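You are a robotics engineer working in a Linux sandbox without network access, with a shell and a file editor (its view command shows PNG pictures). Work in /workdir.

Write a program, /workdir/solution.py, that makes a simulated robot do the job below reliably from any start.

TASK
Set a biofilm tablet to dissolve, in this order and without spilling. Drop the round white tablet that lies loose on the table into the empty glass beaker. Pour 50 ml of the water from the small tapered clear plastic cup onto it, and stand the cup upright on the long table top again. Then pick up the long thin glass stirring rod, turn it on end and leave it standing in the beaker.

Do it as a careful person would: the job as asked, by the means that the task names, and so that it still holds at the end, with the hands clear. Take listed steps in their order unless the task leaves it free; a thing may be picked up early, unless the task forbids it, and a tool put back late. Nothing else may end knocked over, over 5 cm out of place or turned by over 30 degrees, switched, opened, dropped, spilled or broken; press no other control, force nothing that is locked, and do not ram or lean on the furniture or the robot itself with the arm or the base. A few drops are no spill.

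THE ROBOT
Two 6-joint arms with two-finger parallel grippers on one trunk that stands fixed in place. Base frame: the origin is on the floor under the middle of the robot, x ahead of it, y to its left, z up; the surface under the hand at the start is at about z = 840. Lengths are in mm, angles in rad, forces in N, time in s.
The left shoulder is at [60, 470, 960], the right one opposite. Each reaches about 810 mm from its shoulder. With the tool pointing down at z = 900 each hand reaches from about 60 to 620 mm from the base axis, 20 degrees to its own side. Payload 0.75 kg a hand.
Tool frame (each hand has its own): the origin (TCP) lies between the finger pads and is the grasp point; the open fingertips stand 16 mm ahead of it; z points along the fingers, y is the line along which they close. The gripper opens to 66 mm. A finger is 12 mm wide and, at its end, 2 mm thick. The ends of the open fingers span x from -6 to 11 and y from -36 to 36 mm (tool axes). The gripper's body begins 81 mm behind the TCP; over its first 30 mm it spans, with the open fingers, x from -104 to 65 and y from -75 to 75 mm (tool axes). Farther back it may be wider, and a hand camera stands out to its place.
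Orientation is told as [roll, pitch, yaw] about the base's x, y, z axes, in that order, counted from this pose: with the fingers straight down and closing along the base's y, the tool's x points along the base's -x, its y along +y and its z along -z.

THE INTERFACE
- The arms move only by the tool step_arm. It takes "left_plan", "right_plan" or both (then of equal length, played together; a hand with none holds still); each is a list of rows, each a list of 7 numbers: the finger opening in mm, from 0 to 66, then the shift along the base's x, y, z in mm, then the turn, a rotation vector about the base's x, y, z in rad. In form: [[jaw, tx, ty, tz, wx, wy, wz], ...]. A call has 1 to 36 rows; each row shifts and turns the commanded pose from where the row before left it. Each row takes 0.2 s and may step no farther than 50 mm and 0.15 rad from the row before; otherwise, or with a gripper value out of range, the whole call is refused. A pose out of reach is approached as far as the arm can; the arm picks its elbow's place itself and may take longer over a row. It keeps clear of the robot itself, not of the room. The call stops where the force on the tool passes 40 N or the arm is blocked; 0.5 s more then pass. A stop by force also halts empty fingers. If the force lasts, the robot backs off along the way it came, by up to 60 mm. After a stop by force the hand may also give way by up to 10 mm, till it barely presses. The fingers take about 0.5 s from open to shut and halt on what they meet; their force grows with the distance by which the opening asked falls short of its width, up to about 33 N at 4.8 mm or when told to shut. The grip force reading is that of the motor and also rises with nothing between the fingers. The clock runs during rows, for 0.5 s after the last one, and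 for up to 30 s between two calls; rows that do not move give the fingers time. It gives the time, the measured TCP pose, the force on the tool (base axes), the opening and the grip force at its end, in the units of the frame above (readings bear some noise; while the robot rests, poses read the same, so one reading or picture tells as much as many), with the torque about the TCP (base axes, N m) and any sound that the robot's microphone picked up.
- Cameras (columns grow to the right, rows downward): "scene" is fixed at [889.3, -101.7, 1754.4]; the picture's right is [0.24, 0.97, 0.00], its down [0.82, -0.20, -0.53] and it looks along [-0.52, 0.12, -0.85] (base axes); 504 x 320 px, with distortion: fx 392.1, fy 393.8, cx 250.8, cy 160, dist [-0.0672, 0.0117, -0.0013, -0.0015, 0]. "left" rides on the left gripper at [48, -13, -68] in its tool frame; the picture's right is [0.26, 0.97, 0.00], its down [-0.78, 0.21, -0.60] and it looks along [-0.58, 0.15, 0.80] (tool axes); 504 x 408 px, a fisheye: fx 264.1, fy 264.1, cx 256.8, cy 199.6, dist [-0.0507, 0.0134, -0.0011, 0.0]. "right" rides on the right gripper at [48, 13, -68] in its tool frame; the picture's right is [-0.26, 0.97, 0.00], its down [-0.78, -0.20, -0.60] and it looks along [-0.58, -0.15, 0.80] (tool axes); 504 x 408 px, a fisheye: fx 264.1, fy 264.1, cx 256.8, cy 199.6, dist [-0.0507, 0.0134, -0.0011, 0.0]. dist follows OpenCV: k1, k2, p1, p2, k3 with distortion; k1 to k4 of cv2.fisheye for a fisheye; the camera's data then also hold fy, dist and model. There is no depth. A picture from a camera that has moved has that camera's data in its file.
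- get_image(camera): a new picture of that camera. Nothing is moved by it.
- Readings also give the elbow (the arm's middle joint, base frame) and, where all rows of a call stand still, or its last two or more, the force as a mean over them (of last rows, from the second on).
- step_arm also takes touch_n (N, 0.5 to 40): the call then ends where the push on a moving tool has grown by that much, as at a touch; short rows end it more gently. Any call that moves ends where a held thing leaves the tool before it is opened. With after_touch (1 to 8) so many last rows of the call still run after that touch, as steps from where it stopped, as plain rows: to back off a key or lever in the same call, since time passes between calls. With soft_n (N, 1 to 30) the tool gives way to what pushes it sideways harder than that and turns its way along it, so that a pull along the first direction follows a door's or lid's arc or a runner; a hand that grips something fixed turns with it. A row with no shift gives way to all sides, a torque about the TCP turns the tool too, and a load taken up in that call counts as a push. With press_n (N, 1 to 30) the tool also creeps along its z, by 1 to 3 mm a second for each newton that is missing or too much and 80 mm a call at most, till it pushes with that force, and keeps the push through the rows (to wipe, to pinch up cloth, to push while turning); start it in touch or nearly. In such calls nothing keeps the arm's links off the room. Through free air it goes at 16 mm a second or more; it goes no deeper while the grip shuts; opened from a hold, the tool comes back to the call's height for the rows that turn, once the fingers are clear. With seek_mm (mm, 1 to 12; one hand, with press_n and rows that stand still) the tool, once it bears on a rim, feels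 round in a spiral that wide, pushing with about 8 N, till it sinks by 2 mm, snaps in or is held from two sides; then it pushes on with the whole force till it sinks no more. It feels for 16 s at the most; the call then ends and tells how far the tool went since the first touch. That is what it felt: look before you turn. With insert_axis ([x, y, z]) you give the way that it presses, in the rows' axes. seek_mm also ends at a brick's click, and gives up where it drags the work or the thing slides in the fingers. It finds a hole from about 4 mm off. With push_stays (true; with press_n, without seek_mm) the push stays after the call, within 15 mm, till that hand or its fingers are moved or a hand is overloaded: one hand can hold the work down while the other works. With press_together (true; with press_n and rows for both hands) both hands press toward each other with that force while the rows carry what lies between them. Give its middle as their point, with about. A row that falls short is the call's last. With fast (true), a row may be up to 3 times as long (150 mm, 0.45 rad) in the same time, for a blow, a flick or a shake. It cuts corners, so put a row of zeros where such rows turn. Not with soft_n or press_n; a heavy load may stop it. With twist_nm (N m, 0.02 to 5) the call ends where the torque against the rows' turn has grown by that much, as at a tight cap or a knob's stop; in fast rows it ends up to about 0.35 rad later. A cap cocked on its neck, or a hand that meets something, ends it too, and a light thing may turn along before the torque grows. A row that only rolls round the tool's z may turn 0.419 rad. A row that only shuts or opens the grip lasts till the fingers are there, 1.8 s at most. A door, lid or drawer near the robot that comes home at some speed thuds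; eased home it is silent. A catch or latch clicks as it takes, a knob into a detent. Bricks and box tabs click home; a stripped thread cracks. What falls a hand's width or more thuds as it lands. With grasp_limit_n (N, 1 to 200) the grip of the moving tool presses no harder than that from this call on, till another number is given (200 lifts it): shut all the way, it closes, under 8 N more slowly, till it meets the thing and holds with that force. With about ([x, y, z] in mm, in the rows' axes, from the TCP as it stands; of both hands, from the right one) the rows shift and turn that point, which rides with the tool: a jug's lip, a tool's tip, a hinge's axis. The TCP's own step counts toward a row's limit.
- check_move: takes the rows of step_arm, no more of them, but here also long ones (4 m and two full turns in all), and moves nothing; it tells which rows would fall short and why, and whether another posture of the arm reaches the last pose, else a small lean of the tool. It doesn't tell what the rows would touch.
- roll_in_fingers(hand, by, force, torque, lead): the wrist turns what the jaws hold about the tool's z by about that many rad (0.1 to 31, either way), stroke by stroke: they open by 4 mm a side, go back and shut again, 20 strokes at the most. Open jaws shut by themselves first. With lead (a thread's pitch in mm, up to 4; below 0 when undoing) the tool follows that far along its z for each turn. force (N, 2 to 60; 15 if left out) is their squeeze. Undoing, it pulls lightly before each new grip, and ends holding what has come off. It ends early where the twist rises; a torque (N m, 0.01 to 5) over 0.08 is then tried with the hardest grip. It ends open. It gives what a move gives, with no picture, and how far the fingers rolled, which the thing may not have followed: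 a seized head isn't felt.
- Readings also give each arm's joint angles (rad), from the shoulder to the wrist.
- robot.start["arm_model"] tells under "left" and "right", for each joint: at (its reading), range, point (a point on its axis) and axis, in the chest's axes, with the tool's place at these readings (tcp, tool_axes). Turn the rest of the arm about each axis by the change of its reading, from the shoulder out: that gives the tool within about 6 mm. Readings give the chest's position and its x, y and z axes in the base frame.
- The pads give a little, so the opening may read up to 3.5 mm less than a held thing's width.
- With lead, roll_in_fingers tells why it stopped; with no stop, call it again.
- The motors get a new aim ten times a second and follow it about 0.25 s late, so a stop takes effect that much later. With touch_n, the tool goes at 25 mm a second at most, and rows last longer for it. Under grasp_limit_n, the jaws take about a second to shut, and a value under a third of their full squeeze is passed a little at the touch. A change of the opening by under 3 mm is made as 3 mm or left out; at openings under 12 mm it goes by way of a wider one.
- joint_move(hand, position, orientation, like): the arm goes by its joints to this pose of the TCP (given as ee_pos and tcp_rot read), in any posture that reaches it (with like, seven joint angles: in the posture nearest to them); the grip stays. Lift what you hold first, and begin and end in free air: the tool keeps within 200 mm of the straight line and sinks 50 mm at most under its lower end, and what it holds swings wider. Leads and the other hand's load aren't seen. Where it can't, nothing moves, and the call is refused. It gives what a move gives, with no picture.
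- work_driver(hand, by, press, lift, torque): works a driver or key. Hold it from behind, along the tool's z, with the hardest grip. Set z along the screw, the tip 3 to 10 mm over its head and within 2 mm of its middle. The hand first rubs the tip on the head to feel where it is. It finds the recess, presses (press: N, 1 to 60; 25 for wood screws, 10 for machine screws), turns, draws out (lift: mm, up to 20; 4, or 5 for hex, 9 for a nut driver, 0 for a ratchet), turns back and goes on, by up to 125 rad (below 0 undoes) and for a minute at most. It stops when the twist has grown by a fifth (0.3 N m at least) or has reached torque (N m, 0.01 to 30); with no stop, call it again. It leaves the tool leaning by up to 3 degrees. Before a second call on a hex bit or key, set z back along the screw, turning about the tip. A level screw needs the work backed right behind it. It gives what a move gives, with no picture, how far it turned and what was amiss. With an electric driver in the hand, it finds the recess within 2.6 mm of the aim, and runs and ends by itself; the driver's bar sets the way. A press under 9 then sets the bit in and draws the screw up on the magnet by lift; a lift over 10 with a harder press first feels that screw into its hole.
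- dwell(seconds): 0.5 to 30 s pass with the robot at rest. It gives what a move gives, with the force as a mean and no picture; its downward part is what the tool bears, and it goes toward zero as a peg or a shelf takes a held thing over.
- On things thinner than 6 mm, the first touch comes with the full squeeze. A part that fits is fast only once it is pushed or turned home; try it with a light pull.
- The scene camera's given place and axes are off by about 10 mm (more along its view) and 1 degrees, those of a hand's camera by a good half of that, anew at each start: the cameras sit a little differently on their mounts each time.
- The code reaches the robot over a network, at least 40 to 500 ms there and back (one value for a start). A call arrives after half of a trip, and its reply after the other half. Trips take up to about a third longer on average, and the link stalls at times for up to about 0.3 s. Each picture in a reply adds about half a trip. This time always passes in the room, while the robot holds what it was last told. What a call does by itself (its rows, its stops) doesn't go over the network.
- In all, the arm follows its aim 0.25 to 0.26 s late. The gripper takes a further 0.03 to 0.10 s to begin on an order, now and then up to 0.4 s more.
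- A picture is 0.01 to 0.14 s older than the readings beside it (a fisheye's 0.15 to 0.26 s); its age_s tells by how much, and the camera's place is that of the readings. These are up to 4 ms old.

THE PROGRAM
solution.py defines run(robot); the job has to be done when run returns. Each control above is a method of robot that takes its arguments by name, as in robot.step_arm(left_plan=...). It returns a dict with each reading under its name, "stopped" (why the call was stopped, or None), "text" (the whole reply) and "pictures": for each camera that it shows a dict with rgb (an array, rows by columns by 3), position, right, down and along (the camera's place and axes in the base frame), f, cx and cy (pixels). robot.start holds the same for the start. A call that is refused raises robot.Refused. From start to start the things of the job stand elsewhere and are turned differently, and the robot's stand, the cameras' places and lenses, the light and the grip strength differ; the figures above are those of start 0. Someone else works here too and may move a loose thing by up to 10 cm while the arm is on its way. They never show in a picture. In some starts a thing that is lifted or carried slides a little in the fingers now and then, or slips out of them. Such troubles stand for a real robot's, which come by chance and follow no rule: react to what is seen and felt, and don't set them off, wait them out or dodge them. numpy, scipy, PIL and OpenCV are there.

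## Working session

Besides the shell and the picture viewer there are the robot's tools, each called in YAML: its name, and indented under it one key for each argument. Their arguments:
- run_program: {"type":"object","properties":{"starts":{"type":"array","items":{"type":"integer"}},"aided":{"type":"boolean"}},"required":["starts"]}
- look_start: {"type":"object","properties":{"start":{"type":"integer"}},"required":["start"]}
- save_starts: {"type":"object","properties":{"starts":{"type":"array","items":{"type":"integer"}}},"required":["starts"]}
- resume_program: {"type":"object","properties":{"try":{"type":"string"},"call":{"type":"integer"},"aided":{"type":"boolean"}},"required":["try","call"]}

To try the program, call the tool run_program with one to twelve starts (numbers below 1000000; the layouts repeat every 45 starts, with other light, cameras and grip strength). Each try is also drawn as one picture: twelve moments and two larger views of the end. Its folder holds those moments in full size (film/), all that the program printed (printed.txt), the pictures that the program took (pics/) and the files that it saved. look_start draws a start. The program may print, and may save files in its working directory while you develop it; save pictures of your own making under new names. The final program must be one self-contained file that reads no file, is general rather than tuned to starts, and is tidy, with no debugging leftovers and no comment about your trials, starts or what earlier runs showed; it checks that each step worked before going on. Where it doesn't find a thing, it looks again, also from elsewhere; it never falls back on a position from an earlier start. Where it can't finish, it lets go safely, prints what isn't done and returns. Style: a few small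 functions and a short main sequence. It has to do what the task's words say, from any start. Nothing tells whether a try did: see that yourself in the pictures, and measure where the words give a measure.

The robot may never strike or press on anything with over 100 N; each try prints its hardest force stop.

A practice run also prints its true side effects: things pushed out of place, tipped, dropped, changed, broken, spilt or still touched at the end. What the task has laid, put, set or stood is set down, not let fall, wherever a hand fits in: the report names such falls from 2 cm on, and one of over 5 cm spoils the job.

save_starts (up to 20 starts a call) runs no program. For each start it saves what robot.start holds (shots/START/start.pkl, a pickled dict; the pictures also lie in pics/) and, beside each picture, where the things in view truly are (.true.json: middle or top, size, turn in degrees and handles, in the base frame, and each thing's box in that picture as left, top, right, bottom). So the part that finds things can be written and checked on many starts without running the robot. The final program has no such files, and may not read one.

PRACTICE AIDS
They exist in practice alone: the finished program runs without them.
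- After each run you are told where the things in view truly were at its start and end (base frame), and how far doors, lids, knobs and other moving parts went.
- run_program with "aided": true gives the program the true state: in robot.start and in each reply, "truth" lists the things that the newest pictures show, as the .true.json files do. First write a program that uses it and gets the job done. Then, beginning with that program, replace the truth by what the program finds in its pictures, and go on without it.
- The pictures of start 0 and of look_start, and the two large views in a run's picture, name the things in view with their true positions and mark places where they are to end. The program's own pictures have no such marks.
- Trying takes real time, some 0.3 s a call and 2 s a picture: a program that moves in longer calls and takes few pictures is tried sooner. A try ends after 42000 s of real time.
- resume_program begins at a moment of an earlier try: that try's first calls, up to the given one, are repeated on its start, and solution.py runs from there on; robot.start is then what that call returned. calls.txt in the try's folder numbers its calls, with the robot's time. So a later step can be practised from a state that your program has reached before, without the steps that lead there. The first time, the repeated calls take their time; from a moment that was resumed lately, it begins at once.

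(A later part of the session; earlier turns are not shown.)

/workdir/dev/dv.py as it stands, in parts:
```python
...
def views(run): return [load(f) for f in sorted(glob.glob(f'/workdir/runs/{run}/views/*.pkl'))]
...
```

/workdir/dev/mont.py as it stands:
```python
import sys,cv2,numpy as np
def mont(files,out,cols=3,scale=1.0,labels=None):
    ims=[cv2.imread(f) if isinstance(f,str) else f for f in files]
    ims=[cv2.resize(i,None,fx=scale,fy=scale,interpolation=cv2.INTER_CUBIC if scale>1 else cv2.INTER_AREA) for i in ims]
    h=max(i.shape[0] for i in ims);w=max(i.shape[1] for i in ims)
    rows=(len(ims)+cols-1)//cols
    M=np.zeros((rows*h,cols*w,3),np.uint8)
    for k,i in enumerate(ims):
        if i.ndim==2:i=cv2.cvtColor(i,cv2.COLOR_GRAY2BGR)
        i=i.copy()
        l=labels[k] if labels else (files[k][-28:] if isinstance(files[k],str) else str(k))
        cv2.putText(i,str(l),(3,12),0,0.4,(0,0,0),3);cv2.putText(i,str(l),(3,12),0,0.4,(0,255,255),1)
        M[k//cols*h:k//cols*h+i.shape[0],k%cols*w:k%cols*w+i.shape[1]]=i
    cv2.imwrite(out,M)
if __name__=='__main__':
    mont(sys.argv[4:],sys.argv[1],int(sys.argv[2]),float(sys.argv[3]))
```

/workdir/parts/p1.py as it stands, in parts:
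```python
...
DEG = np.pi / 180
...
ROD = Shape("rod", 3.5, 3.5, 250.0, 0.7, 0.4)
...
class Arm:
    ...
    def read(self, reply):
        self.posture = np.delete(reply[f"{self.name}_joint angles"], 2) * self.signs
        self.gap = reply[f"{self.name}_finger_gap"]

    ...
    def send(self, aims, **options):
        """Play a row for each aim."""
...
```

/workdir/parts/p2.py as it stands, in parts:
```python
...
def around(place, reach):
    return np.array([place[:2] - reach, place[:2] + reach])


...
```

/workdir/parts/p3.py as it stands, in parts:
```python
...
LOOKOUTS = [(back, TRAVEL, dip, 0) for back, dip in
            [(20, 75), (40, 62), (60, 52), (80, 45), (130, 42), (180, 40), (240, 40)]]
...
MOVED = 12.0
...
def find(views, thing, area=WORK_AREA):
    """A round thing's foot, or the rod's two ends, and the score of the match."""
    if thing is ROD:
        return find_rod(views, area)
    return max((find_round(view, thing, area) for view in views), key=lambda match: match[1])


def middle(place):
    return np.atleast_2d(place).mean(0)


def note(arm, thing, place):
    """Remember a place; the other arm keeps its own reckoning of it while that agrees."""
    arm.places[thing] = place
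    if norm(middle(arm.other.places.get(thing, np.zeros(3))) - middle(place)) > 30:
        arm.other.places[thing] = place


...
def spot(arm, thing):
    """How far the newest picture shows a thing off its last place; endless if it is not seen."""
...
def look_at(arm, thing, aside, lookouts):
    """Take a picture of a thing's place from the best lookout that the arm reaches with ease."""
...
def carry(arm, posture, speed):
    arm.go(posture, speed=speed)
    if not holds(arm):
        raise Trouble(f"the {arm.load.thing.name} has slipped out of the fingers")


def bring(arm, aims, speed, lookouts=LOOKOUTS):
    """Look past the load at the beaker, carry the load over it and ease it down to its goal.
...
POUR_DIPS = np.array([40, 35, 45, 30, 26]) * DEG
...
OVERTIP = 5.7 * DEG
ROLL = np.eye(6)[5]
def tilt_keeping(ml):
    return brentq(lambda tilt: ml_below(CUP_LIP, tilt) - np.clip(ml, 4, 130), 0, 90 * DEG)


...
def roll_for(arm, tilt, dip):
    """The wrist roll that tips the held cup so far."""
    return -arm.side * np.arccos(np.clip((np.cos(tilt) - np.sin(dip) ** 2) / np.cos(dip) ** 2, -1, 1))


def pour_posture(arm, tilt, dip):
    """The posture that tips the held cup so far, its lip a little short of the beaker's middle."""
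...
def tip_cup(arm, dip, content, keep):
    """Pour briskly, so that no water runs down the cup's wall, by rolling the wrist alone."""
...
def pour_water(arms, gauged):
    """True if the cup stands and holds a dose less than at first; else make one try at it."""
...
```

```bash
cd /workdir && cat parts/p2.py
```

```text
# ---------------------------------------------------------------- finding things

def on_table(place):
    return np.array([place[0], place[1], TABLE_Z])


def around(place, reach):
    return np.array([place[:2] - reach, place[:2] + reach])


def top_view(view, images, area, cell, height):
    """The images as seen from above on a level plane; rows run along x, columns along y."""
    xs, ys = (np.arange(low, high, cell) for low, high in area.T)
    uv = view.pixels(lattice(xs, ys, [TABLE_Z + height])).reshape(len(xs), len(ys), 2).astype(np.float32)
    return [cv2.remap(image, uv, None, cv2.INTER_LINEAR) for image in images]


def round_scores(view, shape, area, cell):
    """How well the outline of a round thing fits at each place: 0 for not, about 1 for fully."""
    margin = int((shape.top + 6) / cell) + 1
    padded = area + np.array([[-1], [1]]) * margin * cell
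    images = [cv2.GaussianBlur(image, (0, 0), 0.7) for image in (view.light[..., 0], view.light[..., 2], view.pale)]
    red, blue, pale, clear = top_view(view, [*images, view.clear], padded, cell, shape.height)
    foot, foot_clear = top_view(view, [images[2], view.clear], padded, cell, 1)
    rows, columns = red.shape
    towards = [view.place[i] - area[0, i] - cell * np.arange(red.shape[i] - 2 * margin) for i in (0, 1)]

    def ring(image, radius):
        i, j = np.round(way[:2] * radius / cell).astype(int) + margin
        return image[i:rows - 2 * margin + i, j:columns - 2 * margin + j]

    def ridge(image):
        return ring(image, shape.top) - np.maximum(ring(image, shape.top - 3.5), ring(image, shape.top + 3.5))

    total = 0
    for way in compass(36):
        facing = np.float32(towards[0][:, None] * way[0] + towards[1] * way[1] > shape.foot)
        step = ring(foot, shape.foot - 2.5) - ring(foot, shape.foot + 2.5)
        if shape is TABLET:
            edge = ring(blue, shape.top - 2) - ring(blue, shape.top + 2)
            white = np.minimum(ring(pale, shape.top / 2) - 0.5, ring(red, shape.top / 2) + 0.2) * 8
            fit = np.minimum(np.maximum(edge / 0.3, facing * step / 0.3), white)
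        elif shape is CUP:
            fit = (ridge(blue) + np.clip(ridge(red), -1, 0)) / 0.12
        else:
            fit = np.maximum(ridge(-red) / 0.12, np.minimum(ridge(pale), ridge(-red) + 0.05) / 0.08)
        total += (np.tanh(np.maximum(fit, -0.3)) - 0.2) * ring(clear, shape.top)
        if shape is not TABLET:
            total += (np.tanh(step / 0.08) - 0.4) * facing * ring(foot_clear, shape.foot)
    return total / 36


def best_place(scores, area, cell):
    return on_table(area[0] + cell * np.array(np.unravel_index(scores.argmax(), scores.shape)))


def find_round(view, shape, area=WORK_AREA):
    """The middle of the thing's foot, and the score of the match."""
    scores = round_scores(view, shape, area, 1.4)
    near = around(best_place(scores, area, 1.4), 3)
    return best_place(round_scores(view, shape, near, 0.3), near, 0.3), scores.max()


def table_mosaic(views, points):
    """The haze at points of the table, and whether they are seen; near, steep views count most."""
    sums = np.zeros((2, *points.shape[:-1]), np.float32)
    for view in views:
        uv, way = view.pixels(points), view.place - points
        weight = (unit(way)[..., 2] * 300 / norm(way, axis=-1)) ** 4 * pick(view.clear, uv)
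        sums += weight * np.array([pick(view.haze, uv), np.ones_like(weight)])
    return np.dstack([sums[0] / (sums[1] + 1e-6), sums[1] > 0.01]).astype(np.float32)


def rod_ridge(mosaic, gap, contrast=0.05):
    """Near 1 where a place is hazier than the bare table gap columns to both its sides."""
    left, right = np.roll(mosaic, gap, 1), np.roll(mosaic, -gap, 1)
    sides, seen = np.maximum(left, right)[..., 0], (mosaic * left * right)[..., 1]
    ridge = np.clip((mosaic[..., 0] - sides) / contrast, -0.3, 1) * (sides < 0.17)
    return ridge * seen + 0.3 * (1 - seen)


def find_rod(views, area):
    """The best match for the lying rod, a hazy line of its length: its ends and the score."""
    cell, options = 2.0, []
    xs, ys = (np.arange(low, high, cell) for low, high in area.T)
    mosaic = table_mosaic(views, lattice(xs, ys, [TABLE_Z + ROD.top]).reshape(len(xs), len(ys), 3))
    mosaic = cv2.GaussianBlur(mosaic, (0, 0), 0.6)
    centre, size = np.array(mosaic.shape[:2]) / 2, int(norm(mosaic.shape[:2]))
    expected = on_table(area[0] + cell * centre)
    for along in compass(240)[:120]:
        across = np.cross(Z, along)
        frame = np.array([across[1::-1], along[1::-1]]).T
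        turned = cv2.warpAffine(mosaic, np.c_[frame, centre[::-1] - frame.sum(1) * size / 2], (size, size),
                                flags=cv2.INTER_LINEAR | cv2.WARP_INVERSE_MAP)
        scores = cv2.blur(rod_ridge(turned, 3), (1, int(ROD.height / cell)))
        i, j = np.array(np.unravel_index(scores.argmax(), scores.shape)) - size / 2
        options.append((scores.max(), expected + cell * (i * along + j * across), along))
    return refine_rod(views, *max(options, key=lambda option: option[0])[1:], expected)


def refine_rod(views, centre, direction, expected):
    """Fit the rod's line and ends finely; if no end shows, keep its middle near the expected one."""
    lengths, offsets, options = np.arange(-184, 185, 2.0), np.arange(-22, 22.1, 0.5), []
    for angle in np.arange(-3, 3.1, 0.25) * DEG:
        along = turn(Z * angle) @ direction
        across = np.cross(Z, along)
        points = centre + lengths[:, None, None] * along + offsets[:, None] * across
        strip = cv2.blur(table_mosaic(views, points + ROD.top * Z), (9, 1))
        scores, sharp = (cv2.blur(rod_ridge(strip, 14, contrast), (1, 125))[62:-62, 18:-18]
                         for contrast in (0.05, 0.25))
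        middles = points[62:-62, 18:-18]
        total = scores + sharp - 0.002 * abs((middles - expected) @ along)
        best = np.unravel_index(total.argmax(), total.shape)
        options.append((total[best], middles[best] + np.outer([-0.5, 0.5], ROD.height * along), scores[best]))
    return max(options, key=lambda option: option[0])[1:]


def cup_bore(height):
    return 22.0 + 0.107 * height


def ml_below(level, tilt=0.0):
    """What the tilted cup holds under a surface that meets its lower side at this level."""
    heights = np.arange(CUP_FLOOR + 0.05, CUP_LIP, 0.1)
    radius = cup_bore(heights)
    edge = np.clip((cup_bore(level) - (level - heights) / np.tan(max(tilt, 1e-3))) / radius, -1, 1)
    return (radius ** 2 * (np.arccos(edge) - edge * np.sqrt(1 - edge ** 2))).sum() * 0.1 / 1000


def fit_rim(view, shape, place):
    """Where the cup's white or the beaker's dark rim puts its foot, near a guess, and the match.

    The more of the rim is hidden, the nearer the match lies to an undecided 0.4."""
    image = view.light[..., 2] if shape is CUP else -view.light[..., 0]
    ridge = ndimage.gaussian_filter(image, 1) - ndimage.gaussian_filter(image, 3)
    rim = shape.top * compass(72) + shape.height * Z
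    for step in (1.2, 0.2):
        places = place + step * lattice(*[range(-6, 7)] * 3)
        uv = view.pixels(places[:, None] + rim)
        scores = (np.tanh(pick(ridge, uv) / 0.15) * pick(view.clear, uv)).mean(1)
        place = places[scores.argmax()]
    return place, (scores.max() + 0.04) / (view.at(view.clear, place + rim).mean() + 0.1)


def level_scores(view, place):
    """For each of LEVELS, how clearly the water's darker surface ends there, near and far."""
    red, out = ndimage.gaussian_filter(view.light[..., 0], 0.7), place - view.place
    arc = heading(np.arctan2(out[1], out[0]) + np.linspace(-65, 65, 40) * DEG)
    scores = []
    for far in (1, -1):
        edge = place + LEVELS[:, None, None] * Z + (cup_bore(LEVELS) - 1.2)[:, None, None] * arc * far
        scores.append(np.tanh((view.at(red, edge + far * Z) - view.at(red, edge - far * Z)) / 0.05).mean(1))
    return (np.mean(scores, 0) + np.min(scores, 0)) / 2


def water_in_cup(scores):
    """The millilitres that the level scores of some pictures point to."""
    scores = ndimage.gaussian_filter1d(np.mean(scores, 0), 3)
    if scores.max() < 0.25:
        raise Trouble("the water's level cannot be seen")
    return ml_below(LEVELS[scores.argmax()])
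```

```bash
cd /workdir && cat parts/p3.py
```

```text
# ---------------------------------------------------------------- looking about

# Waist (inward), radius, height, dip and roll: at rest, and for the looks over half the table.
HOME = (5, 270, 280, 90, 0)
SURVEY = [(10, 270, 270, 90, 10), (55, 440, 250, 90, 55), (45, 550, 220, 70, 20),
          (20, 450, 260, 85, -40), (38, 420, 190, 55, -55), (30, 380, 180, 50, 60)]
# Heights at which the hand clears the standing things, and a rod that stands in the beaker.
TRAVEL, ALOFT = 170.0, 340.0
# Distance short of a thing, height, dip and roll from which the hand looks at it, best first.
LOOKOUTS = [(back, TRAVEL, dip, 0) for back, dip in
            [(20, 75), (40, 62), (60, 52), (80, 45), (130, 42), (180, 40), (240, 40)]]
OVERHEAD = [(back, ALOFT, 35 - back / 12, 160) for back in range(30, 300, 40)]
MOVED = 12.0


def stance(arm, waist, radius, height, dip, roll):
    return from_polar([arm.side * waist * DEG, radius, height + TABLE_Z - SHOULDER_Z, 0, dip * DEG,
                       arm.side * roll * DEG])


def shifted(posture, back, up):
    """The posture with the TCP that much higher and nearer, or nearer still to keep it easy."""
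    waist, radius, height, twist, dip, roll = to_polar(posture)
    easy = np.sqrt(max(EASY_REACH ** 2 - (height + up + HAND * np.sin(dip)) ** 2, 0)) + HAND * np.cos(dip)
    return from_polar([waist, min(radius - back, easy), height + up, twist, dip, roll])


def raised(posture, height):
    """The posture with the TCP at least that high over the table."""
    if posture is None:
        return None
    return shifted(posture, 0, max(height + TABLE_Z - SHOULDER_Z - to_polar(posture)[2], 0))


def strain(*postures):
    """How far the postures stretch the elbow past what is easy; endless if one is out of reach."""
    return max(np.inf if posture is None else max(EASY_ELBOW - posture[2], 0) for posture in postures)


def go_home(arm):
    home = stance(arm, *HOME)
    if abs(arm.aim - home).max() > 1e-6:
        arm.park(raised(arm.posture, TRAVEL), home)


def find(views, thing, area=WORK_AREA):
    """A round thing's foot, or the rod's two ends, and the score of the match."""
    if thing is ROD:
        return find_rod(views, area)
    return max((find_round(view, thing, area) for view in views), key=lambda match: match[1])


def middle(place):
    return np.atleast_2d(place).mean(0)


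def note(arm, thing, place):
    """Remember a place; the other arm keeps its own reckoning of it while that agrees."""
    arm.places[thing] = place
    if norm(middle(arm.other.places.get(thing, np.zeros(3))) - middle(place)) > 30:
        arm.other.places[thing] = place


def forget(arm, thing):
    del arm.places[thing], arm.other.places[thing]


def survey(arms, *things, height=TRAVEL):
    """Where one of the things has no known place, look over the table for all that lack one."""
    if all(thing in arms[0].places for thing in things):
        return
    for arm in arms:
        go_home(arm.other)
        for look in SURVEY:
            arm.go(raised(stance(arm, *look), height))
            arm.look()
        arm.overview = arm.views
        go_home(arm)
    for thing in {TABLET, BEAKER, CUP, ROD} - set(arms[0].places):
        matches = [(*find(arm.overview, thing), arm) for arm in arms]
        for place, score, arm in sorted(matches, key=lambda match: match[1]):
            if score > thing.match:
                note(arm, thing, place)
    for thing in set(things) - set(arms[0].places):
        raise Trouble(f"the {thing.name} is nowhere to be seen")


def spot(arm, thing):
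    """How far the newest picture shows a thing off its last place; endless if it is not seen."""
    last = middle(arm.places[thing])
    place, score = find(arm.views[-1:], thing, around(last, 240 if thing is ROD else 125))
    off = norm(middle(place) - last)
    if score < (thing.rematch if off < MOVED else thing.match):
        return np.inf
    note(arm, thing, place)
    return off


def look_at(arm, thing, aside, lookouts):
    """Take a picture of a thing's place from the best lookout that the arm reaches with ease."""
    go_home(arm.other)
    out = arm.outward(arm.places[thing])
    place = arm.places[thing] + aside * np.cross(Z, out)
    arm.go(min((arm.solve(place - back * out + height * Z, dip * DEG, arm.side * roll * DEG)
                for back, height, dip, roll in lookouts), key=strain))
    arm.look()


def locate(arm, thing, asides=(0, 0, 90, -90), lookouts=LOOKOUTS):
    """Go and see exactly where a thing is; if it is not found from any side, forget its place."""
    for aside in asides:
        look_at(arm, thing, aside, lookouts)
        if spot(arm, thing) < 30:
            return
    forget(arm, thing)
    raise Trouble(f"the {thing.name} is gone from its place")


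def nearest(arms, thing):
    return min(arms, key=lambda arm: norm(arm.places[thing] - arm.shoulder))


# ---------------------------------------------------------------- taking and bringing

# What a hand holds, the opening it was gripped at, and the place and posture for setting it down.
Load = namedtuple("Load", "thing gap place posture")


def gripper_balls(arm, gap):
    """Balls that cover the gripper: x, y, z in the tool frame, and radius."""
    finger = np.array([[2, 2, 8, 6], [3, 5, -8, 9], [5, 8, -26, 14], [8, 9, -50, 20]]) + [0, gap / 2, 0, 0]
    rail = [[0, y, -97, 24] for y in (-55, -28, 0, 28, 55)]
    body = [[42, 0, -98, 26], [-75, 0, -135, 38], [-30, 0, -140, 42], [0, 0, -200, 42]]
    return np.r_[finger, finger * [1, -1, 1, 1], rail, body, [[*arm.mount[0] - 5 * Z, 20]]]


def clearance(arm, postures, gap, things):
    """The least room, up to 20 mm, that the gripper leaves to the table and to standing things."""
    if any(posture is None for posture in postures):
        return -np.inf
    balls = gripper_balls(arm, gap)
    centres = np.array([arm.to_room(balls[:, :3], posture) for posture in postures])
    room = [np.where(balls[:, 2] < -40, centres[..., 2] - TABLE_Z, np.inf)]
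    for thing in set(things) & set(arm.places):
        way = centres - arm.places[thing]
        beyond = [norm(way[..., :2], axis=-1) - thing.top - 2, way[..., 2] - thing.height - 2]
        room.append(norm(np.maximum(beyond, 0), axis=0))
    return min((np.array(room) - balls[:, 3]).min(), 20)


def choose(arms, options, *things):
    """Pick the best arm, let it see where the things are, and pick its best way anew."""
    def best(candidates):
        ways = [(worth, arm, way) for arm in candidates for worth, way in options(arm)]
        if not ways:
            forget(arms[0], BEAKER)
            raise Trouble("no way to the beaker is within reach and free")
        return max(ways, key=lambda way: way[0])[1:]

    arm, _ = best(arms)
    for thing in things:
        locate(arm, thing)
    return best([arm])


def close_in(arm, thing, jaw, aim, heights):
    """Come down to a thing by stations, aiming anew from a picture at each; give the pictures."""
    arm.grip(jaw)
    arm.go(raised(aim(heights[0]), TRAVEL))
    for height in heights:
        arm.go(aim(height), speed=80)
        arm.look()
        off = spot(arm, thing)
        if off == np.inf:
            forget(arm, thing)
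        neighbours = {BEAKER, CUP} & set(arm.places) - {thing}
        if off > MOVED or any(MOVED < spot(arm, other) < np.inf for other in neighbours):
            raise Trouble(f"things are not where they were around the {thing.name}")
    return arm.views[-len(heights):]


def take(arm, thing, posture, width, force):
    """Grip the thing at this posture and lift it."""
    arm.go(posture, speed=50)
    arm.go(posture, speed=40)
    arm.grip(0, force)
    if abs(arm.gap - width) > 4.5:
        raise Trouble(f"the fingers missed the {thing.name}")
    arm.load = Load(thing, arm.gap, arm.places[thing], posture)
    forget(arm, thing)
    carry(arm, raised(posture, TRAVEL), 70)


def holds(arm):
    return arm.load is not None and arm.gap > arm.load.gap / 2


def carry(arm, posture, speed):
    arm.go(posture, speed=speed)
    if not holds(arm):
        raise Trouble(f"the {arm.load.thing.name} has slipped out of the fingers")


def bring(arm, aims, speed, lookouts=LOOKOUTS):
    """Look past the load at the beaker, carry the load over it and ease it down to its goal.

    If the beaker's rim is missing there, back off and look whether it has been moved."""
    for again in (False, True, True):
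        before = arm.places[BEAKER]
        locate(arm, BEAKER, arm.side * np.array([95, 95, -70]), lookouts)
        above, goal = aims()
        carry(arm, above, speed)
        carry(arm, goal, 45)
        arm.settle(goal)
        arm.look()
        place = arm.places[BEAKER]
        if fit_rim(arm.views[-1], BEAKER, place)[1] > 0.33 or (again and norm(place - before) < MOVED):
            return
        carry(arm, above, 45)
    raise Trouble("the beaker does not stay in its place")


def let_go(arm, by=25):
    """Open the fingers and draw them back along their length."""
    arm.grip(min(arm.gap + by, OPEN))
    arm.load, dip = None, to_polar(arm.posture)[4]
    arm.go(shifted(arm.posture, 80 * np.cos(dip), 80 * np.sin(dip)), speed=60)


def set_down(arm):
    """Carry the load to its place on the table, set it down gently and let go."""
    thing, _, place, down = arm.load
    arm.go(raised(arm.posture, TRAVEL), raised(down, TRAVEL), speed=100)
    arm.go(shifted(down, 0, 15), speed=70)
    arm.go(down, speed=25)
    arm.settle(down)
    note(arm, thing, place)
    let_go(arm)


def withdraw(arm):
    """Set down what the hand still holds, open it and go home."""
    if holds(arm):
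        arm.park(raised(arm.posture, ALOFT if arm.load.thing is ROD else TRAVEL), speed=70)
        set_down(arm)
    if arm.jaw == 0:
        let_go(arm)
    go_home(arm)
    if arm.jaw < OPEN:
        arm.grip(OPEN)


# ---------------------------------------------------------------- the tablet

TIPS = np.array([1.5, 0, 8.0])
TABLET_GRIP = 14.0


def tips_over(arm, thing, height, dip, roll=0.0):
    return arm.solve(arm.places[thing] + height * Z, dip, roll, TIPS)


def over_beaker(arm, dip):
    """Postures with the held tablet above the beaker and at its rim."""
    return [tips_over(arm, BEAKER, BEAKER.height + over, dip) for over in (42, 11)]


def tablet_options(arm):
    """Dip and roll with which the arm takes the tablet, the dip at the beaker, and their worth."""
    drops = {dip: over_beaker(arm, dip) for dip in np.arange(90, 10, -5) * DEG}
    drops = {dip: strain(*way) for dip, way in drops.items() if clearance(arm, way, OPEN, [CUP]) > 2}
    leans = [(90, roll) for roll in range(-90, 91, 15)] + [(dip, 0) for dip in range(85, 30, -5)]
    for dip, roll in np.array(leans) * DEG:
        postures = [tips_over(arm, TABLET, height, dip, roll) for height in (TABLET_GRIP, 45, 90)]
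        room = clearance(arm, [*postures, raised(postures[0], 130)], OPEN, (BEAKER, CUP))
        for drop_dip, stretch in drops.items():
            if room > 2 and -DEG < dip - drop_dip < 47 * DEG:
                awkward = abs(roll) / 2 + 25 * (dip - drop_dip) + 100 * max(stretch, strain(*postures))
                yield room + 3 * dip - awkward, (dip, roll, drop_dip)


def tablet_in_beaker(arm):
    """Whether something white lies on the beaker's floor."""
    locate(arm, BEAKER)
    view, face = arm.views[-1], arm.places[BEAKER] + lattice(*[range(-16, 17, 2)] * 2, [TABLET.height])
    return np.mean((view.at(view.pale, face) > 0.75) & (view.at(view.light[..., 0], face) > -0.45)) > 0.35


def drop_tablet(arms):
    """True if the tablet lies in the beaker; else make one try at it."""
    survey(arms, BEAKER)
    if tablet_in_beaker(nearest(arms, BEAKER)):
        return True
    survey(arms, TABLET)
    arm, (dip, roll, drop_dip) = choose(arms, tablet_options, BEAKER, TABLET)
    close_in(arm, TABLET, OPEN, lambda height: tips_over(arm, TABLET, height, dip, roll), (90, 45))
    take(arm, TABLET, tips_over(arm, TABLET, TABLET_GRIP, dip, roll), 2 * TABLET.top + 1, 20)
    bring(arm, lambda: over_beaker(arm, drop_dip), 70)
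    let_go(arm, 10)


# ---------------------------------------------------------------- the water

PADS = np.array([1.5, 0, 3.0])
CUP_GRIP, POUR_HEIGHT = 44.0, 150.0
# Dips of the fingers that hold the cup, best first; the lower ones reach farther.
POUR_DIPS = np.array([40, 35, 45, 30, 26]) * DEG
# Water stands a little over the lip before it runs, so the cup is tipped this much farther.
OVERTIP = 5.7 * DEG
ROLL = np.eye(6)[5]


def tilt_keeping(ml):
    return brentq(lambda tilt: ml_below(CUP_LIP, tilt) - np.clip(ml, 4, 130), 0, 90 * DEG)


def up_in_tool(dip, roll=0.0):
    return np.array([-np.cos(dip) * np.cos(roll), np.cos(dip) * np.sin(roll), -np.sin(dip)])


def beside_cup(arm, place, dip, lift=0.0):
    """The posture for gripping a cup at this place, or a higher one, farther back, that looks into it."""
    back, dip = min(lift * 1.25, 70), dip + max(POUR_DIPS[0] - dip, 0) * min(lift / 40, 1)
    return arm.solve(place - back * arm.outward(place) + (CUP_GRIP + lift) * Z, dip, 0, PADS)


def roll_for(arm, tilt, dip):
    """The wrist roll that tips the held cup so far."""
    return -arm.side * np.arccos(np.clip((np.cos(tilt) - np.sin(dip) ** 2) / np.cos(dip) ** 2, -1, 1))


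def pour_posture(arm, tilt, dip):
    """The posture that tips the held cup so far, its lip a little short of the beaker's middle."""
    roll = roll_for(arm, tilt, dip)
    axis, up = up_in_tool(dip), up_in_tool(dip, roll)
    lip = PADS + (CUP_LIP - CUP_GRIP) * axis + cup_bore(CUP_LIP) * unit(axis * (up @ axis) - up)
    aim = lip + 12 * unit(axis - up * (up @ axis))
    return arm.solve(arm.places[BEAKER] + POUR_HEIGHT * Z, dip, roll, aim - up * (up @ (aim - PADS)))


def cup_room(arm, place, dip):
    return clearance(arm, [beside_cup(arm, place, dip, lift) for lift in (0, 20, 40, 70)], OPEN, [BEAKER])


def pour_options(arm, place=None):
    """Dips with which the arm takes the cup and pours from it; their worth is below 0 at a stretch."""
    place = arm.places[CUP] if place is None else place
    for rank, dip in enumerate(POUR_DIPS):
        room = cup_room(arm, place, dip)
        stretch = strain(beside_cup(arm, place, dip), pour_posture(arm, 70 * DEG, dip))
        if room > 3 and stretch < np.inf:
            yield min(room, 10) - rank - 150 * stretch, dip


def gauge_cup(arm, dip):
    """Come up to the cup, ready to grip it, and tell how many millilitres it holds."""
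    views = close_in(arm, CUP, OPEN, lambda lift: beside_cup(arm, arm.places[CUP], dip, lift), (70, 40))
    return water_in_cup([level_scores(view, fit_rim(view, CUP, arm.places[CUP])[0]) for view in views])


def take_cup(arm, dip):
    take(arm, CUP, beside_cup(arm, arm.places[CUP], dip), 2 * cup_bore(CUP_GRIP), 10)


def is_bare(arm, place):
    """Whether the table is free all round a place."""
    rod = np.linspace(*arm.places.get(ROD, np.zeros((2, 3))), 25)
    points = place + lattice(*[range(-50, 51, 2)] * 2, [0]).reshape(51, 51, 3)
    haze, seen = cv2.split(table_mosaic(arm.overview, points))
    return (norm(rod - place, axis=1).min() > 70 and norm(arm.places[BEAKER] - place) > 130
            and seen.all() and cv2.blur(haze, (7, 7)).max() < 0.3)


def hand_cup_over(giver):
    """Stand the cup where the other arm can take it and pour from it."""
    locate(giver, BEAKER)
    locate(giver, CUP)
    spots = lattice(range(300, 541, 40), range(-160, 161, 40), [TABLE_Z])
    for place, dip in product(sorted(spots, key=lambda spot: norm(spot - [400, 0, TABLE_Z])), POUR_DIPS):
        if (is_bare(giver, place) and min(cup_room(giver, at, dip) for at in (giver.places[CUP], place)) > 3
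                and any(pour_options(giver.other, place))):
            gauge_cup(giver, dip)
            take_cup(giver, dip)
            giver.load = giver.load._replace(place=place, posture=beside_cup(giver, place, dip))
            return set_down(giver)
    raise Trouble("the cup cannot be brought to the beaker")


def tip_cup(arm, dip, content, keep):
    """Pour briskly, so that no water runs down the cup's wall, by rolling the wrist alone."""
    ready, peak = tilt_keeping(content) - 12 * DEG, tilt_keeping(keep) + OVERTIP
    swing = roll_for(arm, peak, dip) - roll_for(arm, ready, dip)

    def poised():
        posture = pour_posture(arm, peak, dip)
        return (None, None) if posture is None else (posture * (1 - ROLL), posture - swing * ROLL)

    bring(arm, poised, 70, LOOKOUTS[3:])
    strokes = np.linspace(0, swing, max(3, int(abs(swing) / 0.4) + 1) + 1)
    arm.send(arm.aim + np.outer(np.r_[strokes[1:], [swing] * 7, strokes[-2::-1]], ROLL))
    carry(arm, arm.posture * (1 - ROLL), 100)


def pour_water(arms, gauged):
    """True if the cup stands and holds a dose less than at first; else make one try at it."""
    survey(arms, BEAKER, CUP)
    near = nearest(arms, BEAKER)
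    if not any(pour_options(near)) and all(worth < 0 for worth, _ in pour_options(near.other)):
        return hand_cup_over(near.other)
    arm, dip = choose(arms, pour_options, BEAKER, CUP)
    gauged.append(gauge_cup(arm, dip))
    keep = max(gauged[0] - DOSE_ML, 0)
    if gauged[-1] < keep + 4:
        print(f"Poured {gauged[0] - gauged[-1]:.0f} ml.")
        return True
    take_cup(arm, dip)
    tip_cup(arm, dip, gauged[-1], keep)
    set_down(arm)


# ---------------------------------------------------------------- the rod

PINCH = np.array([6.5, 0, 16.0])
ROD_JAW = 32.0
# Toward which side the rod's foot lies, how far from it the grip is, and how the fingers lean
# toward the foot and across the rod.
RodGrip = namedtuple("RodGrip", "toward reach pitch tilt")


def over_rod(arm, grip, height):
    top, foot = sorted(arm.places[ROD], key=lambda end: end @ grip.toward)
    way = unit(foot - top)
    place, out = foot - grip.reach * way, arm.outward(middle(arm.places[ROD]))
    axes = turn(way * grip.tilt) @ turn(np.cross(way, Z) * grip.pitch) @ np.c_[-way, np.cross(Z, way), -Z]
    roll = np.arctan2(np.cross(way, out)[2], way @ out)
    return arm.solve(place + height * Z, np.arccos(axes[:, 2] @ out), roll, PINCH, axes)


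def rod_on_end(arm, grip, dip, roll):
    """Postures with the rod's foot above the beaker, and on the tablet with the rod near the rim."""
    up = np.array([np.cos(grip.pitch), 0, -np.sin(grip.pitch)])
    foot = PINCH + ROD.top * up_in_tool(90 * DEG - grip.pitch) - grip.reach * up
    above = arm.solve(arm.places[BEAKER] + 125 * Z, dip, roll, foot)
    if above is None:
        return None, None
    lean = arm.tool_pose(above)[1] @ up * [1, 1, 0]
    return above, arm.solve(arm.places[BEAKER] + 22 * Z + 16 * unit(lean) - 74 * lean, dip, roll, foot)


def rod_options(arm):
    """Ways to take the rod and to hold it on end in the beaker, and their worth."""
    along = unit(np.diff(arm.places[ROD], axis=0)[0])
    pitches, tilts = np.array([12, 0, 25, 35]) * DEG, np.array([0, 15, -15]) * DEG
    for grip in map(RodGrip._make, product((along, -along), (185, 160), pitches, tilts)):
        postures = [over_rod(arm, grip, height) for height in (0, 40, 130)]
        room = clearance(arm, postures, ROD_JAW, (BEAKER, CUP))
        if room < 3:
            continue
        awkward = (10 * abs(grip.pitch - pitches[0]) + 25 * abs(grip.tilt) + 0.1 * (185 - grip.reach)
                   + 4 * abs(postures[0][3]) + 60 * strain(*postures))
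        for lean, roll in lattice((0, 8, 16), (172, -172, 164)) * DEG:
            hold = (grip, grip.pitch - lean, arm.side * roll)
            held = rod_on_end(arm, *hold)
            least = min(room, clearance(arm, held, OPEN, (BEAKER, CUP)))
            if least > 3:
                yield least - awkward - 20 * np.hypot(lean, np.pi - abs(roll)) - 60 * strain(*held), hold
                if strain(*held) == 0:
                    break


def leaning_rod_score(views, place):
    """How clearly some straight hazy line rises out of the beaker in all of the pictures."""
    angle, lean, skew = lattice(range(0, 360, 3), range(0, 46, 3), range(-18, 19, 6)).T[..., None] * DEG
    up = heading(angle + skew) * np.sin(lean)[..., None] + Z * np.cos(lean)[..., None]
    points = place + 29 * heading(angle) + BEAKER.height * Z + up * np.arange(15, 140, 6.0)[:, None]
    total = seen = 0
    for view in views:
        across = 8 * unit(np.cross(up, view.place - points))
        sides = np.maximum(view.at(view.haze, points + across), view.at(view.haze, points - across))
        bare = (sides < 0.17) * view.at(view.clear, points)
        total += (np.clip((view.at(view.haze, points) - sides) / 0.05, -1, 1) * bare).sum(1)
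        seen += bare.sum(1)
    return (total / (seen + 10)).max()


def rod_in_beaker(arm):
    """Whether the rod is seen to stand in the beaker, from high above it."""
    for aside in (-50, 50):
        look_at(arm, BEAKER, aside, OVERHEAD)
    return leaning_rod_score(arm.views[-2:], arm.places[BEAKER]) > 0.52


def stand_rod(arms):
    """True if the rod stands in the beaker; else make one try at it."""
    survey(arms, BEAKER, height=ALOFT)
    if ROD not in arms[0].places and rod_in_beaker(nearest(arms, BEAKER)):
        return True
    survey(arms, ROD, height=ALOFT)
    arm, hold = choose(arms, rod_options, BEAKER)
    close_in(arm, ROD, ROD_JAW, lambda height: over_rod(arm, hold[0], height), (130, 65))
    take(arm, ROD, over_rod(arm, hold[0], -3), 2 * ROD.top - 1, 25)
    bring(arm, lambda: rod_on_end(arm, *hold), 140)
    let_go(arm, OPEN)
    arm.go(raised(arm.posture, ALOFT), raised(shifted(arm.posture, 140, 0), ALOFT), speed=100)


# ---------------------------------------------------------------- the job

ATTEMPTS = 10


def achieve(step, arms):
    """Repeat a step, each time from empty hands at rest, until it sees its work done."""
    for _ in range(ATTEMPTS):
        try:
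            for arm in arms:
                withdraw(arm)
            if step(arms):
                return True
        except (Trouble, arms[0].robot.Refused) as trouble:
            print(f"Trouble: {trouble}.")
    return False


def run(robot):
    arms = left, right = Arm(robot, "left"), Arm(robot, "right")
    left.other, right.other = right, left
    steps = [("drop the tablet into the beaker", drop_tablet),
             ("pour 50 ml of water and stand the cup back", partial(pour_water, gauged=[])),
             ("stand the rod in the beaker", stand_rod)]
    while steps and achieve(steps[0][1], arms):
        del steps[0]
    undone = [name for name, _ in steps]
    if not achieve(lambda _: True, arms):
        undone.append("take the hands away")
    print(f"Not done: {'; '.join(undone)}." if undone else "Done.")
```

```bash
cd /workdir && cat dev/pour_exp.py; echo ------; cat dev/mkexp.sh; echo ------; cat dev/build.sh; echo -----; cat dev/hook.py; echo ----; cat dev/dv.py; ls runs | tail -30
```

```text
def _truth(robot,cam='scene'):
    r=robot.get_image(camera=cam)
    return [[*t['centre'],t['yaw'],t['tilt']] for t in r.get('truth',[]) if 'beaker' in t['name'] or 'tablet' in t['name']]
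def run(robot):
    arm=_restore(robot,VIEW); arm.jaw=0
    keep=CONTENT-50
    ready, peak = tilt_keeping(CONTENT) - 12 * DEG, tilt_keeping(keep) + OVERTIP
    R=lambda t: roll_for(arm,t,DIP)-roll_for(arm,ready,DIP)
    a0=arm.aim
    arm.send(a0 + np.outer(PROFILE(R,ready,peak), ROLL))
    arm.go(arm.posture*(1-ROLL),speed=100)
    print(_truth(robot))
    p=arm.places[BEAKER]
    place=np.array(CUPAT+[840.]); arm.load=Load(CUP,54,place,beside_cup(arm,place,DIP)); set_down(arm); go_home(arm); arm.grip(OPEN)
    look_at(arm,BEAKER,-20*arm.side,[(-20,TRAVEL,80,0),*LOOKOUTS]); v=arm.views[-1]
    cv2.imwrite('end.png',top_view(v,[v.rgb.astype(np.uint8)],around(p,110),0.5,0)[0][::-1,::-1,::-1])
    print(_truth(robot,arm.name))
    print('left',gauge_cup(arm,DIP),'wanted',keep)
------
# usage: mkexp.sh run view dip content profile
cd /workdir; cat dev/rbase.py dev/pour_exp.py > dev/_e.py
echo "VIEW='/workdir/runs/$1/views/$2.pkl'; DIP=$3*DEG; CONTENT=$4; CUPAT=$6
PROFILE=lambda R,ready,peak: $5" >> dev/_e.py
sh dev/build.sh dev/_e.py
------
cd /workdir; cat parts/p1.py parts/p2.py parts/p3.py dev/hook.py $1 > solution.py; python3 -c "import solution"
-----


# DEV HOOK
import pickle as _pk, sys as _sys, os as _os
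np.set_printoptions(suppress=True,precision=1,linewidth=200)
_look=Arm.look; _read=Arm.read; _n=[0]; _T=[0.0]; TRUTH={}
_LOG=open('log.txt','a') if _os.path.basename(_os.getcwd())!='workdir' else open(_os.devnull,'w')
def _log(*a): print('%6.1f'%_T[0],*a,file=_LOG,flush=True)
def _note(reply):
    for t in reply.get('truth',[]) or []:
        TRUTH[t['name'].split()[-1]]=t
def _read2(self,reply):
    _read(self,reply); _T[0]=reply['time_s']; self.force=np.array(reply[self.name+'_wrist_force'])
    odd=[l for l in reply.get('text','').split('\n') if l and not l.startswith(('time_s','left_','right_','chest','left joints allow','right joints allow'))]
    if _T[0] and (reply.get('stopped') or odd): _log('   !!',self.name,odd or reply.get('stopped'),self.posture/DEG,self.force)
class _Spy:
    def __init__(s,r): s.r=r
    def get_image(s,**k):
        g=s.r.get_image(**k); _note(g); s.pic=g['pictures'][k['camera']]; return g
def _look2(self,*a,**k):
    r=self.robot; spy=self.robot=_Spy(r); nf=len(self.fixes); nv=self.views
    try: _look(self,*a,**k)
    finally: self.robot=r
    if self.views is nv: _log('NO VIEW'); return
    v=self.views[-1]
    f=_sys._getframe(1); tag=[]
    while f and len(tag)<4: tag.append(f.f_code.co_name); f=f.f_back
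    pic=dict(spy.pic); pic['rgb']=cv2.imencode('.png',np.asarray(pic['rgb']))[1]
    _os.makedirs('views',exist_ok=True); v.n=_n[0]
    if len(self.fixes)==nf: _log('   nofix',v.n,tag[:2],v.place[2].round())
    _pk.dump(dict(pic=pic,place=v.place,axes=v.axes,tool=self.tool_pose(),hand=self.name,gap=self.gap,posture=self.posture,aim=self.aim,tag=tag,t=_T[0],truth=dict(TRUTH),fixed=len(self.fixes)>nf,drift=self.drift,errors=self.errors,mount=self.mount,seam_x=self.seam_x,places={k.name:p for k,p in self.places.items()}),open('views/%03d.pkl'%_n[0],'wb')); _n[0]+=1
Arm.look=_look2; Arm.read=_read2
def _wrap(name,show):
    f=globals()[name]
    def g(*a,**k):
        r=f(*a,**k); s=show(r,*a,**k)
        if s: _log(name,*s)
        return r
    globals()[name]=g
_wrap('find',lambda r,V,t,area=None:None if r[1]<t.match and _sys._getframe(3).f_code.co_name=='<genexpr>' else (V[-1].n,t.name,middle(r[0])[:2],'%.2f'%r[1],'' if area is None else middle(r[0])[:2]-area.mean(0),_sys._getframe(2).f_code.co_name if area is None else _sys._getframe(3).f_code.co_name))
def _deg(w): return [_deg(x) for x in w] if isinstance(w,tuple) else np.round(w if np.ndim(w) or abs(w)>10 else w/DEG,1).tolist()
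_wrap('choose',lambda r,arms,o,*t:(o.__name__,r[0].name,_deg(r[1])))
_wrap('water_in_cup',lambda r,sc:('%.1f'%r,[(round(float(ml_below(LEVELS[ndimage.gaussian_filter1d(s,3).argmax()])),1),round(float(s.max()),2)) for s in sc]))
_wrap('fit_rim',lambda r,v,s,p:(v.n,s.name,r[0]-p,'%.2f'%r[1]))
_wrap('tablet_in_beaker',lambda r,a:(r,))
_wrap('leaning_rod_score',lambda r,V,P:('%.2f'%r,))
_wrap('rod_in_beaker',lambda r,a:(r,))
_wrap('tip_cup',lambda r,a,d,h,k:('holds %.1f keep %.1f peak %.1f'%(h,k,(tilt_keeping(k)+OVERTIP)/DEG),))
_arr=Arm.arrive
def _arr2(self,reply,aim):
    try: _arr(self,reply,aim)
    finally:
        d=norm(hand_pose(aim)[0]-hand_pose(self.posture)[0])
        if d>45 or abs(aim[3]-self.posture[3])>0.1: _log('   lag %.0f'%d,aim/DEG,self.posture/DEG)
Arm.arrive=_arr2
_grip=Arm.grip
def _grip2(self,jaw,force=200):
    _grip(self,jaw,force)
    if jaw==0: _log('grip',self.name,self.gap,self.force,'tcp',self.tool_pose()[0])
Arm.grip=_grip2
_ti=Trouble.__init__
def _tinit(s,*a): _ti(s,*a); _log('TROUBLE',*a)
Trouble.__init__=_tinit
def _save(name,arms,**extra):
    st=[{k:v for k,v in a.__dict__.items() if k not in('robot','other','places','views')} for a in arms]
    pl=[{k.name:v for k,v in a.places.items()} for a in arms]
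    _pk.dump((st,pl,extra),open(name+'.pkl','wb')); _log('saved',name)
def _load(path,robot):
    st,pl,extra=_pk.load(open(path,'rb')); arms=[]
    for s,p in zip(st,pl):
        a=Arm.__new__(Arm); a.__dict__.update(s); a.robot=robot; a.views=[]
        a.places={{'cup':CUP,'beaker':BEAKER,'tablet':TABLET,'rod':ROD}[k]:v for k,v in p.items()}; arms.append(a)
    arms[0].other,arms[1].other=arms[1],arms[0]
    return arms,extra
----
import sys,os,glob,pickle,time
sys.path[:0]=['/workdir/dev']
from mont import mont
for _f in ('p1','p2','p3'):
    if os.path.exists(f'/workdir/parts/{_f}.py'): exec(compile(open(f'/workdir/parts/{_f}.py').read(),f'/workdir/parts/{_f}.py','exec'))
np.set_printoptions(suppress=True,precision=1,linewidth=200)
def load(f):
    d=pickle.load(open(f,'rb')); d['pic']['rgb']=cv2.imdecode(d['pic']['rgb'],1); v=View(d['pic']); v.place,v.axes=d['place'],d['axes']; v.d=d; v.f=f; v.hand=d['hand']; v.tag=d['tag']
    v.T={k:np.array(t['centre']) for k,t in d['truth'].items() if 'centre' in t}; return v
def views(run): return [load(f) for f in sorted(glob.glob(f'/workdir/runs/{run}/views/*.pkl'))]
def runs(pat): return sorted(os.path.basename(p) for p in glob.glob(f'/workdir/runs/{pat}'))
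def bgr(v): return np.ascontiguousarray(v.rgb[...,::-1].astype(np.uint8))
def crop(v,P,half,zoom=2,curves=(),flip=True):
    c=np.round(v.pixels(np.asarray(P,float))).astype(int); im=cv2.getRectSubPix(bgr(v),(2*half+1,2*half+1),(float(c[0]),float(c[1])))
    im=cv2.resize(im,None,fx=zoom,fy=zoom,interpolation=cv2.INTER_CUBIC)
    for k,C in enumerate(curves):
        for u in (v.pixels(C)-c+half+.5)*zoom-.5: cv2.circle(im,(int(round(u[0])),int(round(u[1]))),1,[(0,255,0),(255,255,0),(0,255,255),(255,0,255)][k%4],-1)
    return np.ascontiguousarray(im[::-1,::-1]) if flip else im
def plot(x,ys,title='',lo=-.6,hi=1,w=460,h=200):
    im=np.full((h,w,3),255,np.uint8); x=np.asarray(x); px=(x-x[0])/(x[-1]-x[0])*(w-1)
    cv2.line(im,(0,int((hi)/(hi-lo)*h)),(w,int(hi/(hi-lo)*h)),(200,200,200))
    for y,c in zip(ys,[(255,0,0),(0,128,255),(0,0,0),(0,160,0),(200,0,200)]): cv2.polylines(im,[np.c_[px,(hi-np.asarray(y))/(hi-lo)*h].astype(np.int32)],False,c)
    cv2.putText(im,title,(3,h-6),0,.42,(0,0,160)); cv2.rectangle(im,(0,0),(w-1,h-1),(0,0,0)); return im
def arm_of(v):
    class R: start=pickle.load(open('/workdir/shots/0/start.pkl','rb'))
    a=Arm(R,v.hand); d=v.d; a.errors,a.drift,a.mount,a.posture,a.aim,a.seam_x=d['errors'],d['drift'],d['mount'],d['posture'],d['aim'],d['seam_x']
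    a.places={{'cup':CUP,'beaker':BEAKER,'tablet':TABLET,'rod':ROD}[k]:p for k,p in d['places'].items()}; return a
029_start43
029_start6
029_start9
030_start13
030_start2
030_start27
030_start9
031_start13
032_start13
033_start13
033_start25
033_start42
033_start43
034_start56
034_start60
034_start64
034_start75
034_start77
034_start80
035_start75
036_start75
037_start75
038_start75
039_start75
040_start75
041_start75
042_start75
043_start75
044_start9
045_start9
```

```bash
cd /workdir && cp parts/p3.py /tmp/p3_before.py && python3 - <<'EOF'
s=open('parts/p3.py').read()
old=s[s.index('def spot(arm, thing):'):s.index('def look_at(')]
new='''def spot(arm, thing):
    """How far the newest picture shows a thing off its last place; endless if it is not seen."""
    last = middle(arm.places[thing])
    place, score = find(arm.views[-1:], thing, around(last, 240 if thing is ROD else 125))
    if score < thing.match and thing is not ROD:
        near = find(arm.views[-1:], thing, around(last, 8))
        place, score = near if near[1] > 0.65 * score else (place, score)
    off = norm(middle(place) - last)
    if score < (thing.rematch if off < MOVED else thing.match):
        return np.inf
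    note(arm, thing, place)
    return off


'''
s=s.replace(old,new)
old=s[s.index('def tip_cup('):s.index('def pour_water(')]
new='''def tip_cup(arm, dip, content, keep):
    """Pour by rolling the wrist alone, in two seconds.

    Slower water would run down the cup's wall, faster water would toss the tablet about."""
    brim, peak = tilt_keeping(content), tilt_keeping(keep) + OVERTIP
    ready, running, last = roll_for(arm, np.array([brim - 12 * DEG, brim + 2 * DEG, peak]), dip)

    def poised():
        posture = pour_posture(arm, peak, dip)
        return (None, None) if posture is None else (posture * (1 - ROLL), posture + (ready - last) * ROLL)

    bring(arm, poised, 70, LOOKOUTS[3:])
    back = np.linspace(last, ready, max(3, int(abs(last - ready) / 0.4) + 1) + 1)
    rolls = np.r_[(ready + running) / 2, np.linspace(running, last, 10), [last] * 4, back]
    arm.send(arm.aim + np.outer(rolls - ready, ROLL))
    carry(arm, arm.posture * (1 - ROLL), 100)


'''
s=s.replace(old,new).replace('OVERTIP = 5.7 * DEG','OVERTIP = 6.2 * DEG')
open('parts/p3.py','w').write(s)
EOF
sh dev/build.sh dev/none.py; python3 - <<'EOF'
import sys; sys.path.insert(0,'/workdir/dev')
from dv import *
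class A: side=1
for dip in POUR_DIPS:
  for content,keep in [(95,45),(75,25),(60,10),(52,2),(30,25),(15,10),(8,4)]:
    brim, peak = tilt_keeping(content), tilt_keeping(keep) + OVERTIP
    ready, running, last = roll_for(A, np.array([brim - 12 * DEG, brim + 2 * DEG, peak]), dip)
    back = np.linspace(last, ready, max(3, int(abs(last - ready) / 0.4) + 1) + 1)
    rolls = np.r_[ready,(ready + running) / 2, np.linspace(running, last, 10), [last] * 4, back]
    print('%.0f'%(dip/DEG),content,keep,'brim %.1f peak %.1f'%(brim/DEG,peak/DEG),'maxstep %.2f'%abs(np.diff(rolls)).max(),len(rolls),'last %.0f'%(last/DEG))
EOF
```

```text
40 95 45 brim 31.6 peak 62.6 maxstep 0.35 20 last -85
40 75 25 brim 43.2 peak 71.4 maxstep 0.34 20 last -99
40 60 10 brim 50.3 peak 79.9 maxstep 0.37 20 last -114
40 52 2 brim 53.6 peak 84.6 maxstep 0.39 20 last -123
40 30 25 brim 62.8 peak 71.4 maxstep 0.18 20 last -99
40 15 10 brim 70.6 peak 79.9 maxstep 0.20 20 last -114
40 8 4 brim 75.2 peak 84.6 maxstep 0.21 20 last -123
35 95 45 brim 31.6 peak 62.6 maxstep 0.32 20 last -79
35 75 25 brim 43.2 peak 71.4 maxstep 0.31 20 last -91
35 60 10 brim 50.3 peak 79.9 maxstep 0.33 20 last -103
35 52 2 brim 53.6 peak 84.6 maxstep 0.34 20 last -110
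35 30 25 brim 62.8 peak 71.4 maxstep 0.16 20 last -91
35 15 10 brim 70.6 peak 79.9 maxstep 0.17 20 last -103
35 8 4 brim 75.2 peak 84.6 maxstep 0.18 20 last -110
45 95 45 brim 31.6 peak 62.6 maxstep 0.39 20 last -95
45 75 25 brim 43.2 peak 71.4 maxstep 0.39 20 last -111
45 60 10 brim 50.3 peak 79.9 maxstep 0.33 21 last -131
45 52 2 brim 53.6 peak 84.6 maxstep 0.37 21 last -144
45 30 25 brim 62.8 peak 71.4 maxstep 0.21 20 last -111
45 15 10 brim 70.6 peak 79.9 maxstep 0.25 20 last -131
45 8 4 brim 75.2 peak 84.6 maxstep 0.28 20 last -144
30 95 45 brim 31.6 peak 62.6 maxstep 0.30 20 last -74
30 75 25 brim 43.2 peak 71.4 maxstep 0.28 20 last -85
30 60 10 brim 50.3 peak 79.9 maxstep 0.30 20 last -96
30 52 2 brim 53.6 peak 84.6 maxstep 0.31 20 last -102
30 30 25 brim 62.8 peak 71.4 maxstep 0.15 20 last -85
30 15 10 brim 70.6 peak 79.9 maxstep 0.16 20 last -96
30 8 4 brim 75.2 peak 84.6 maxstep 0.16 20 last -102
26 95 45 brim 31.6 peak 62.6 maxstep 0.28 20 last -71
26 75 25 brim 43.2 peak 71.4 maxstep 0.27 20 last -81
26 60 10 brim 50.3 peak 79.9 maxstep 0.28 20 last -91
26 52 2 brim 53.6 peak 84.6 maxstep 0.29 20 last -97
26 30 25 brim 62.8 peak 71.4 maxstep 0.14 20 last -81
26 15 10 brim 70.6 peak 79.9 maxstep 0.15 20 last -91
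26 8 4 brim 75.2 peak 84.6 maxstep 0.15 20 last -97
```

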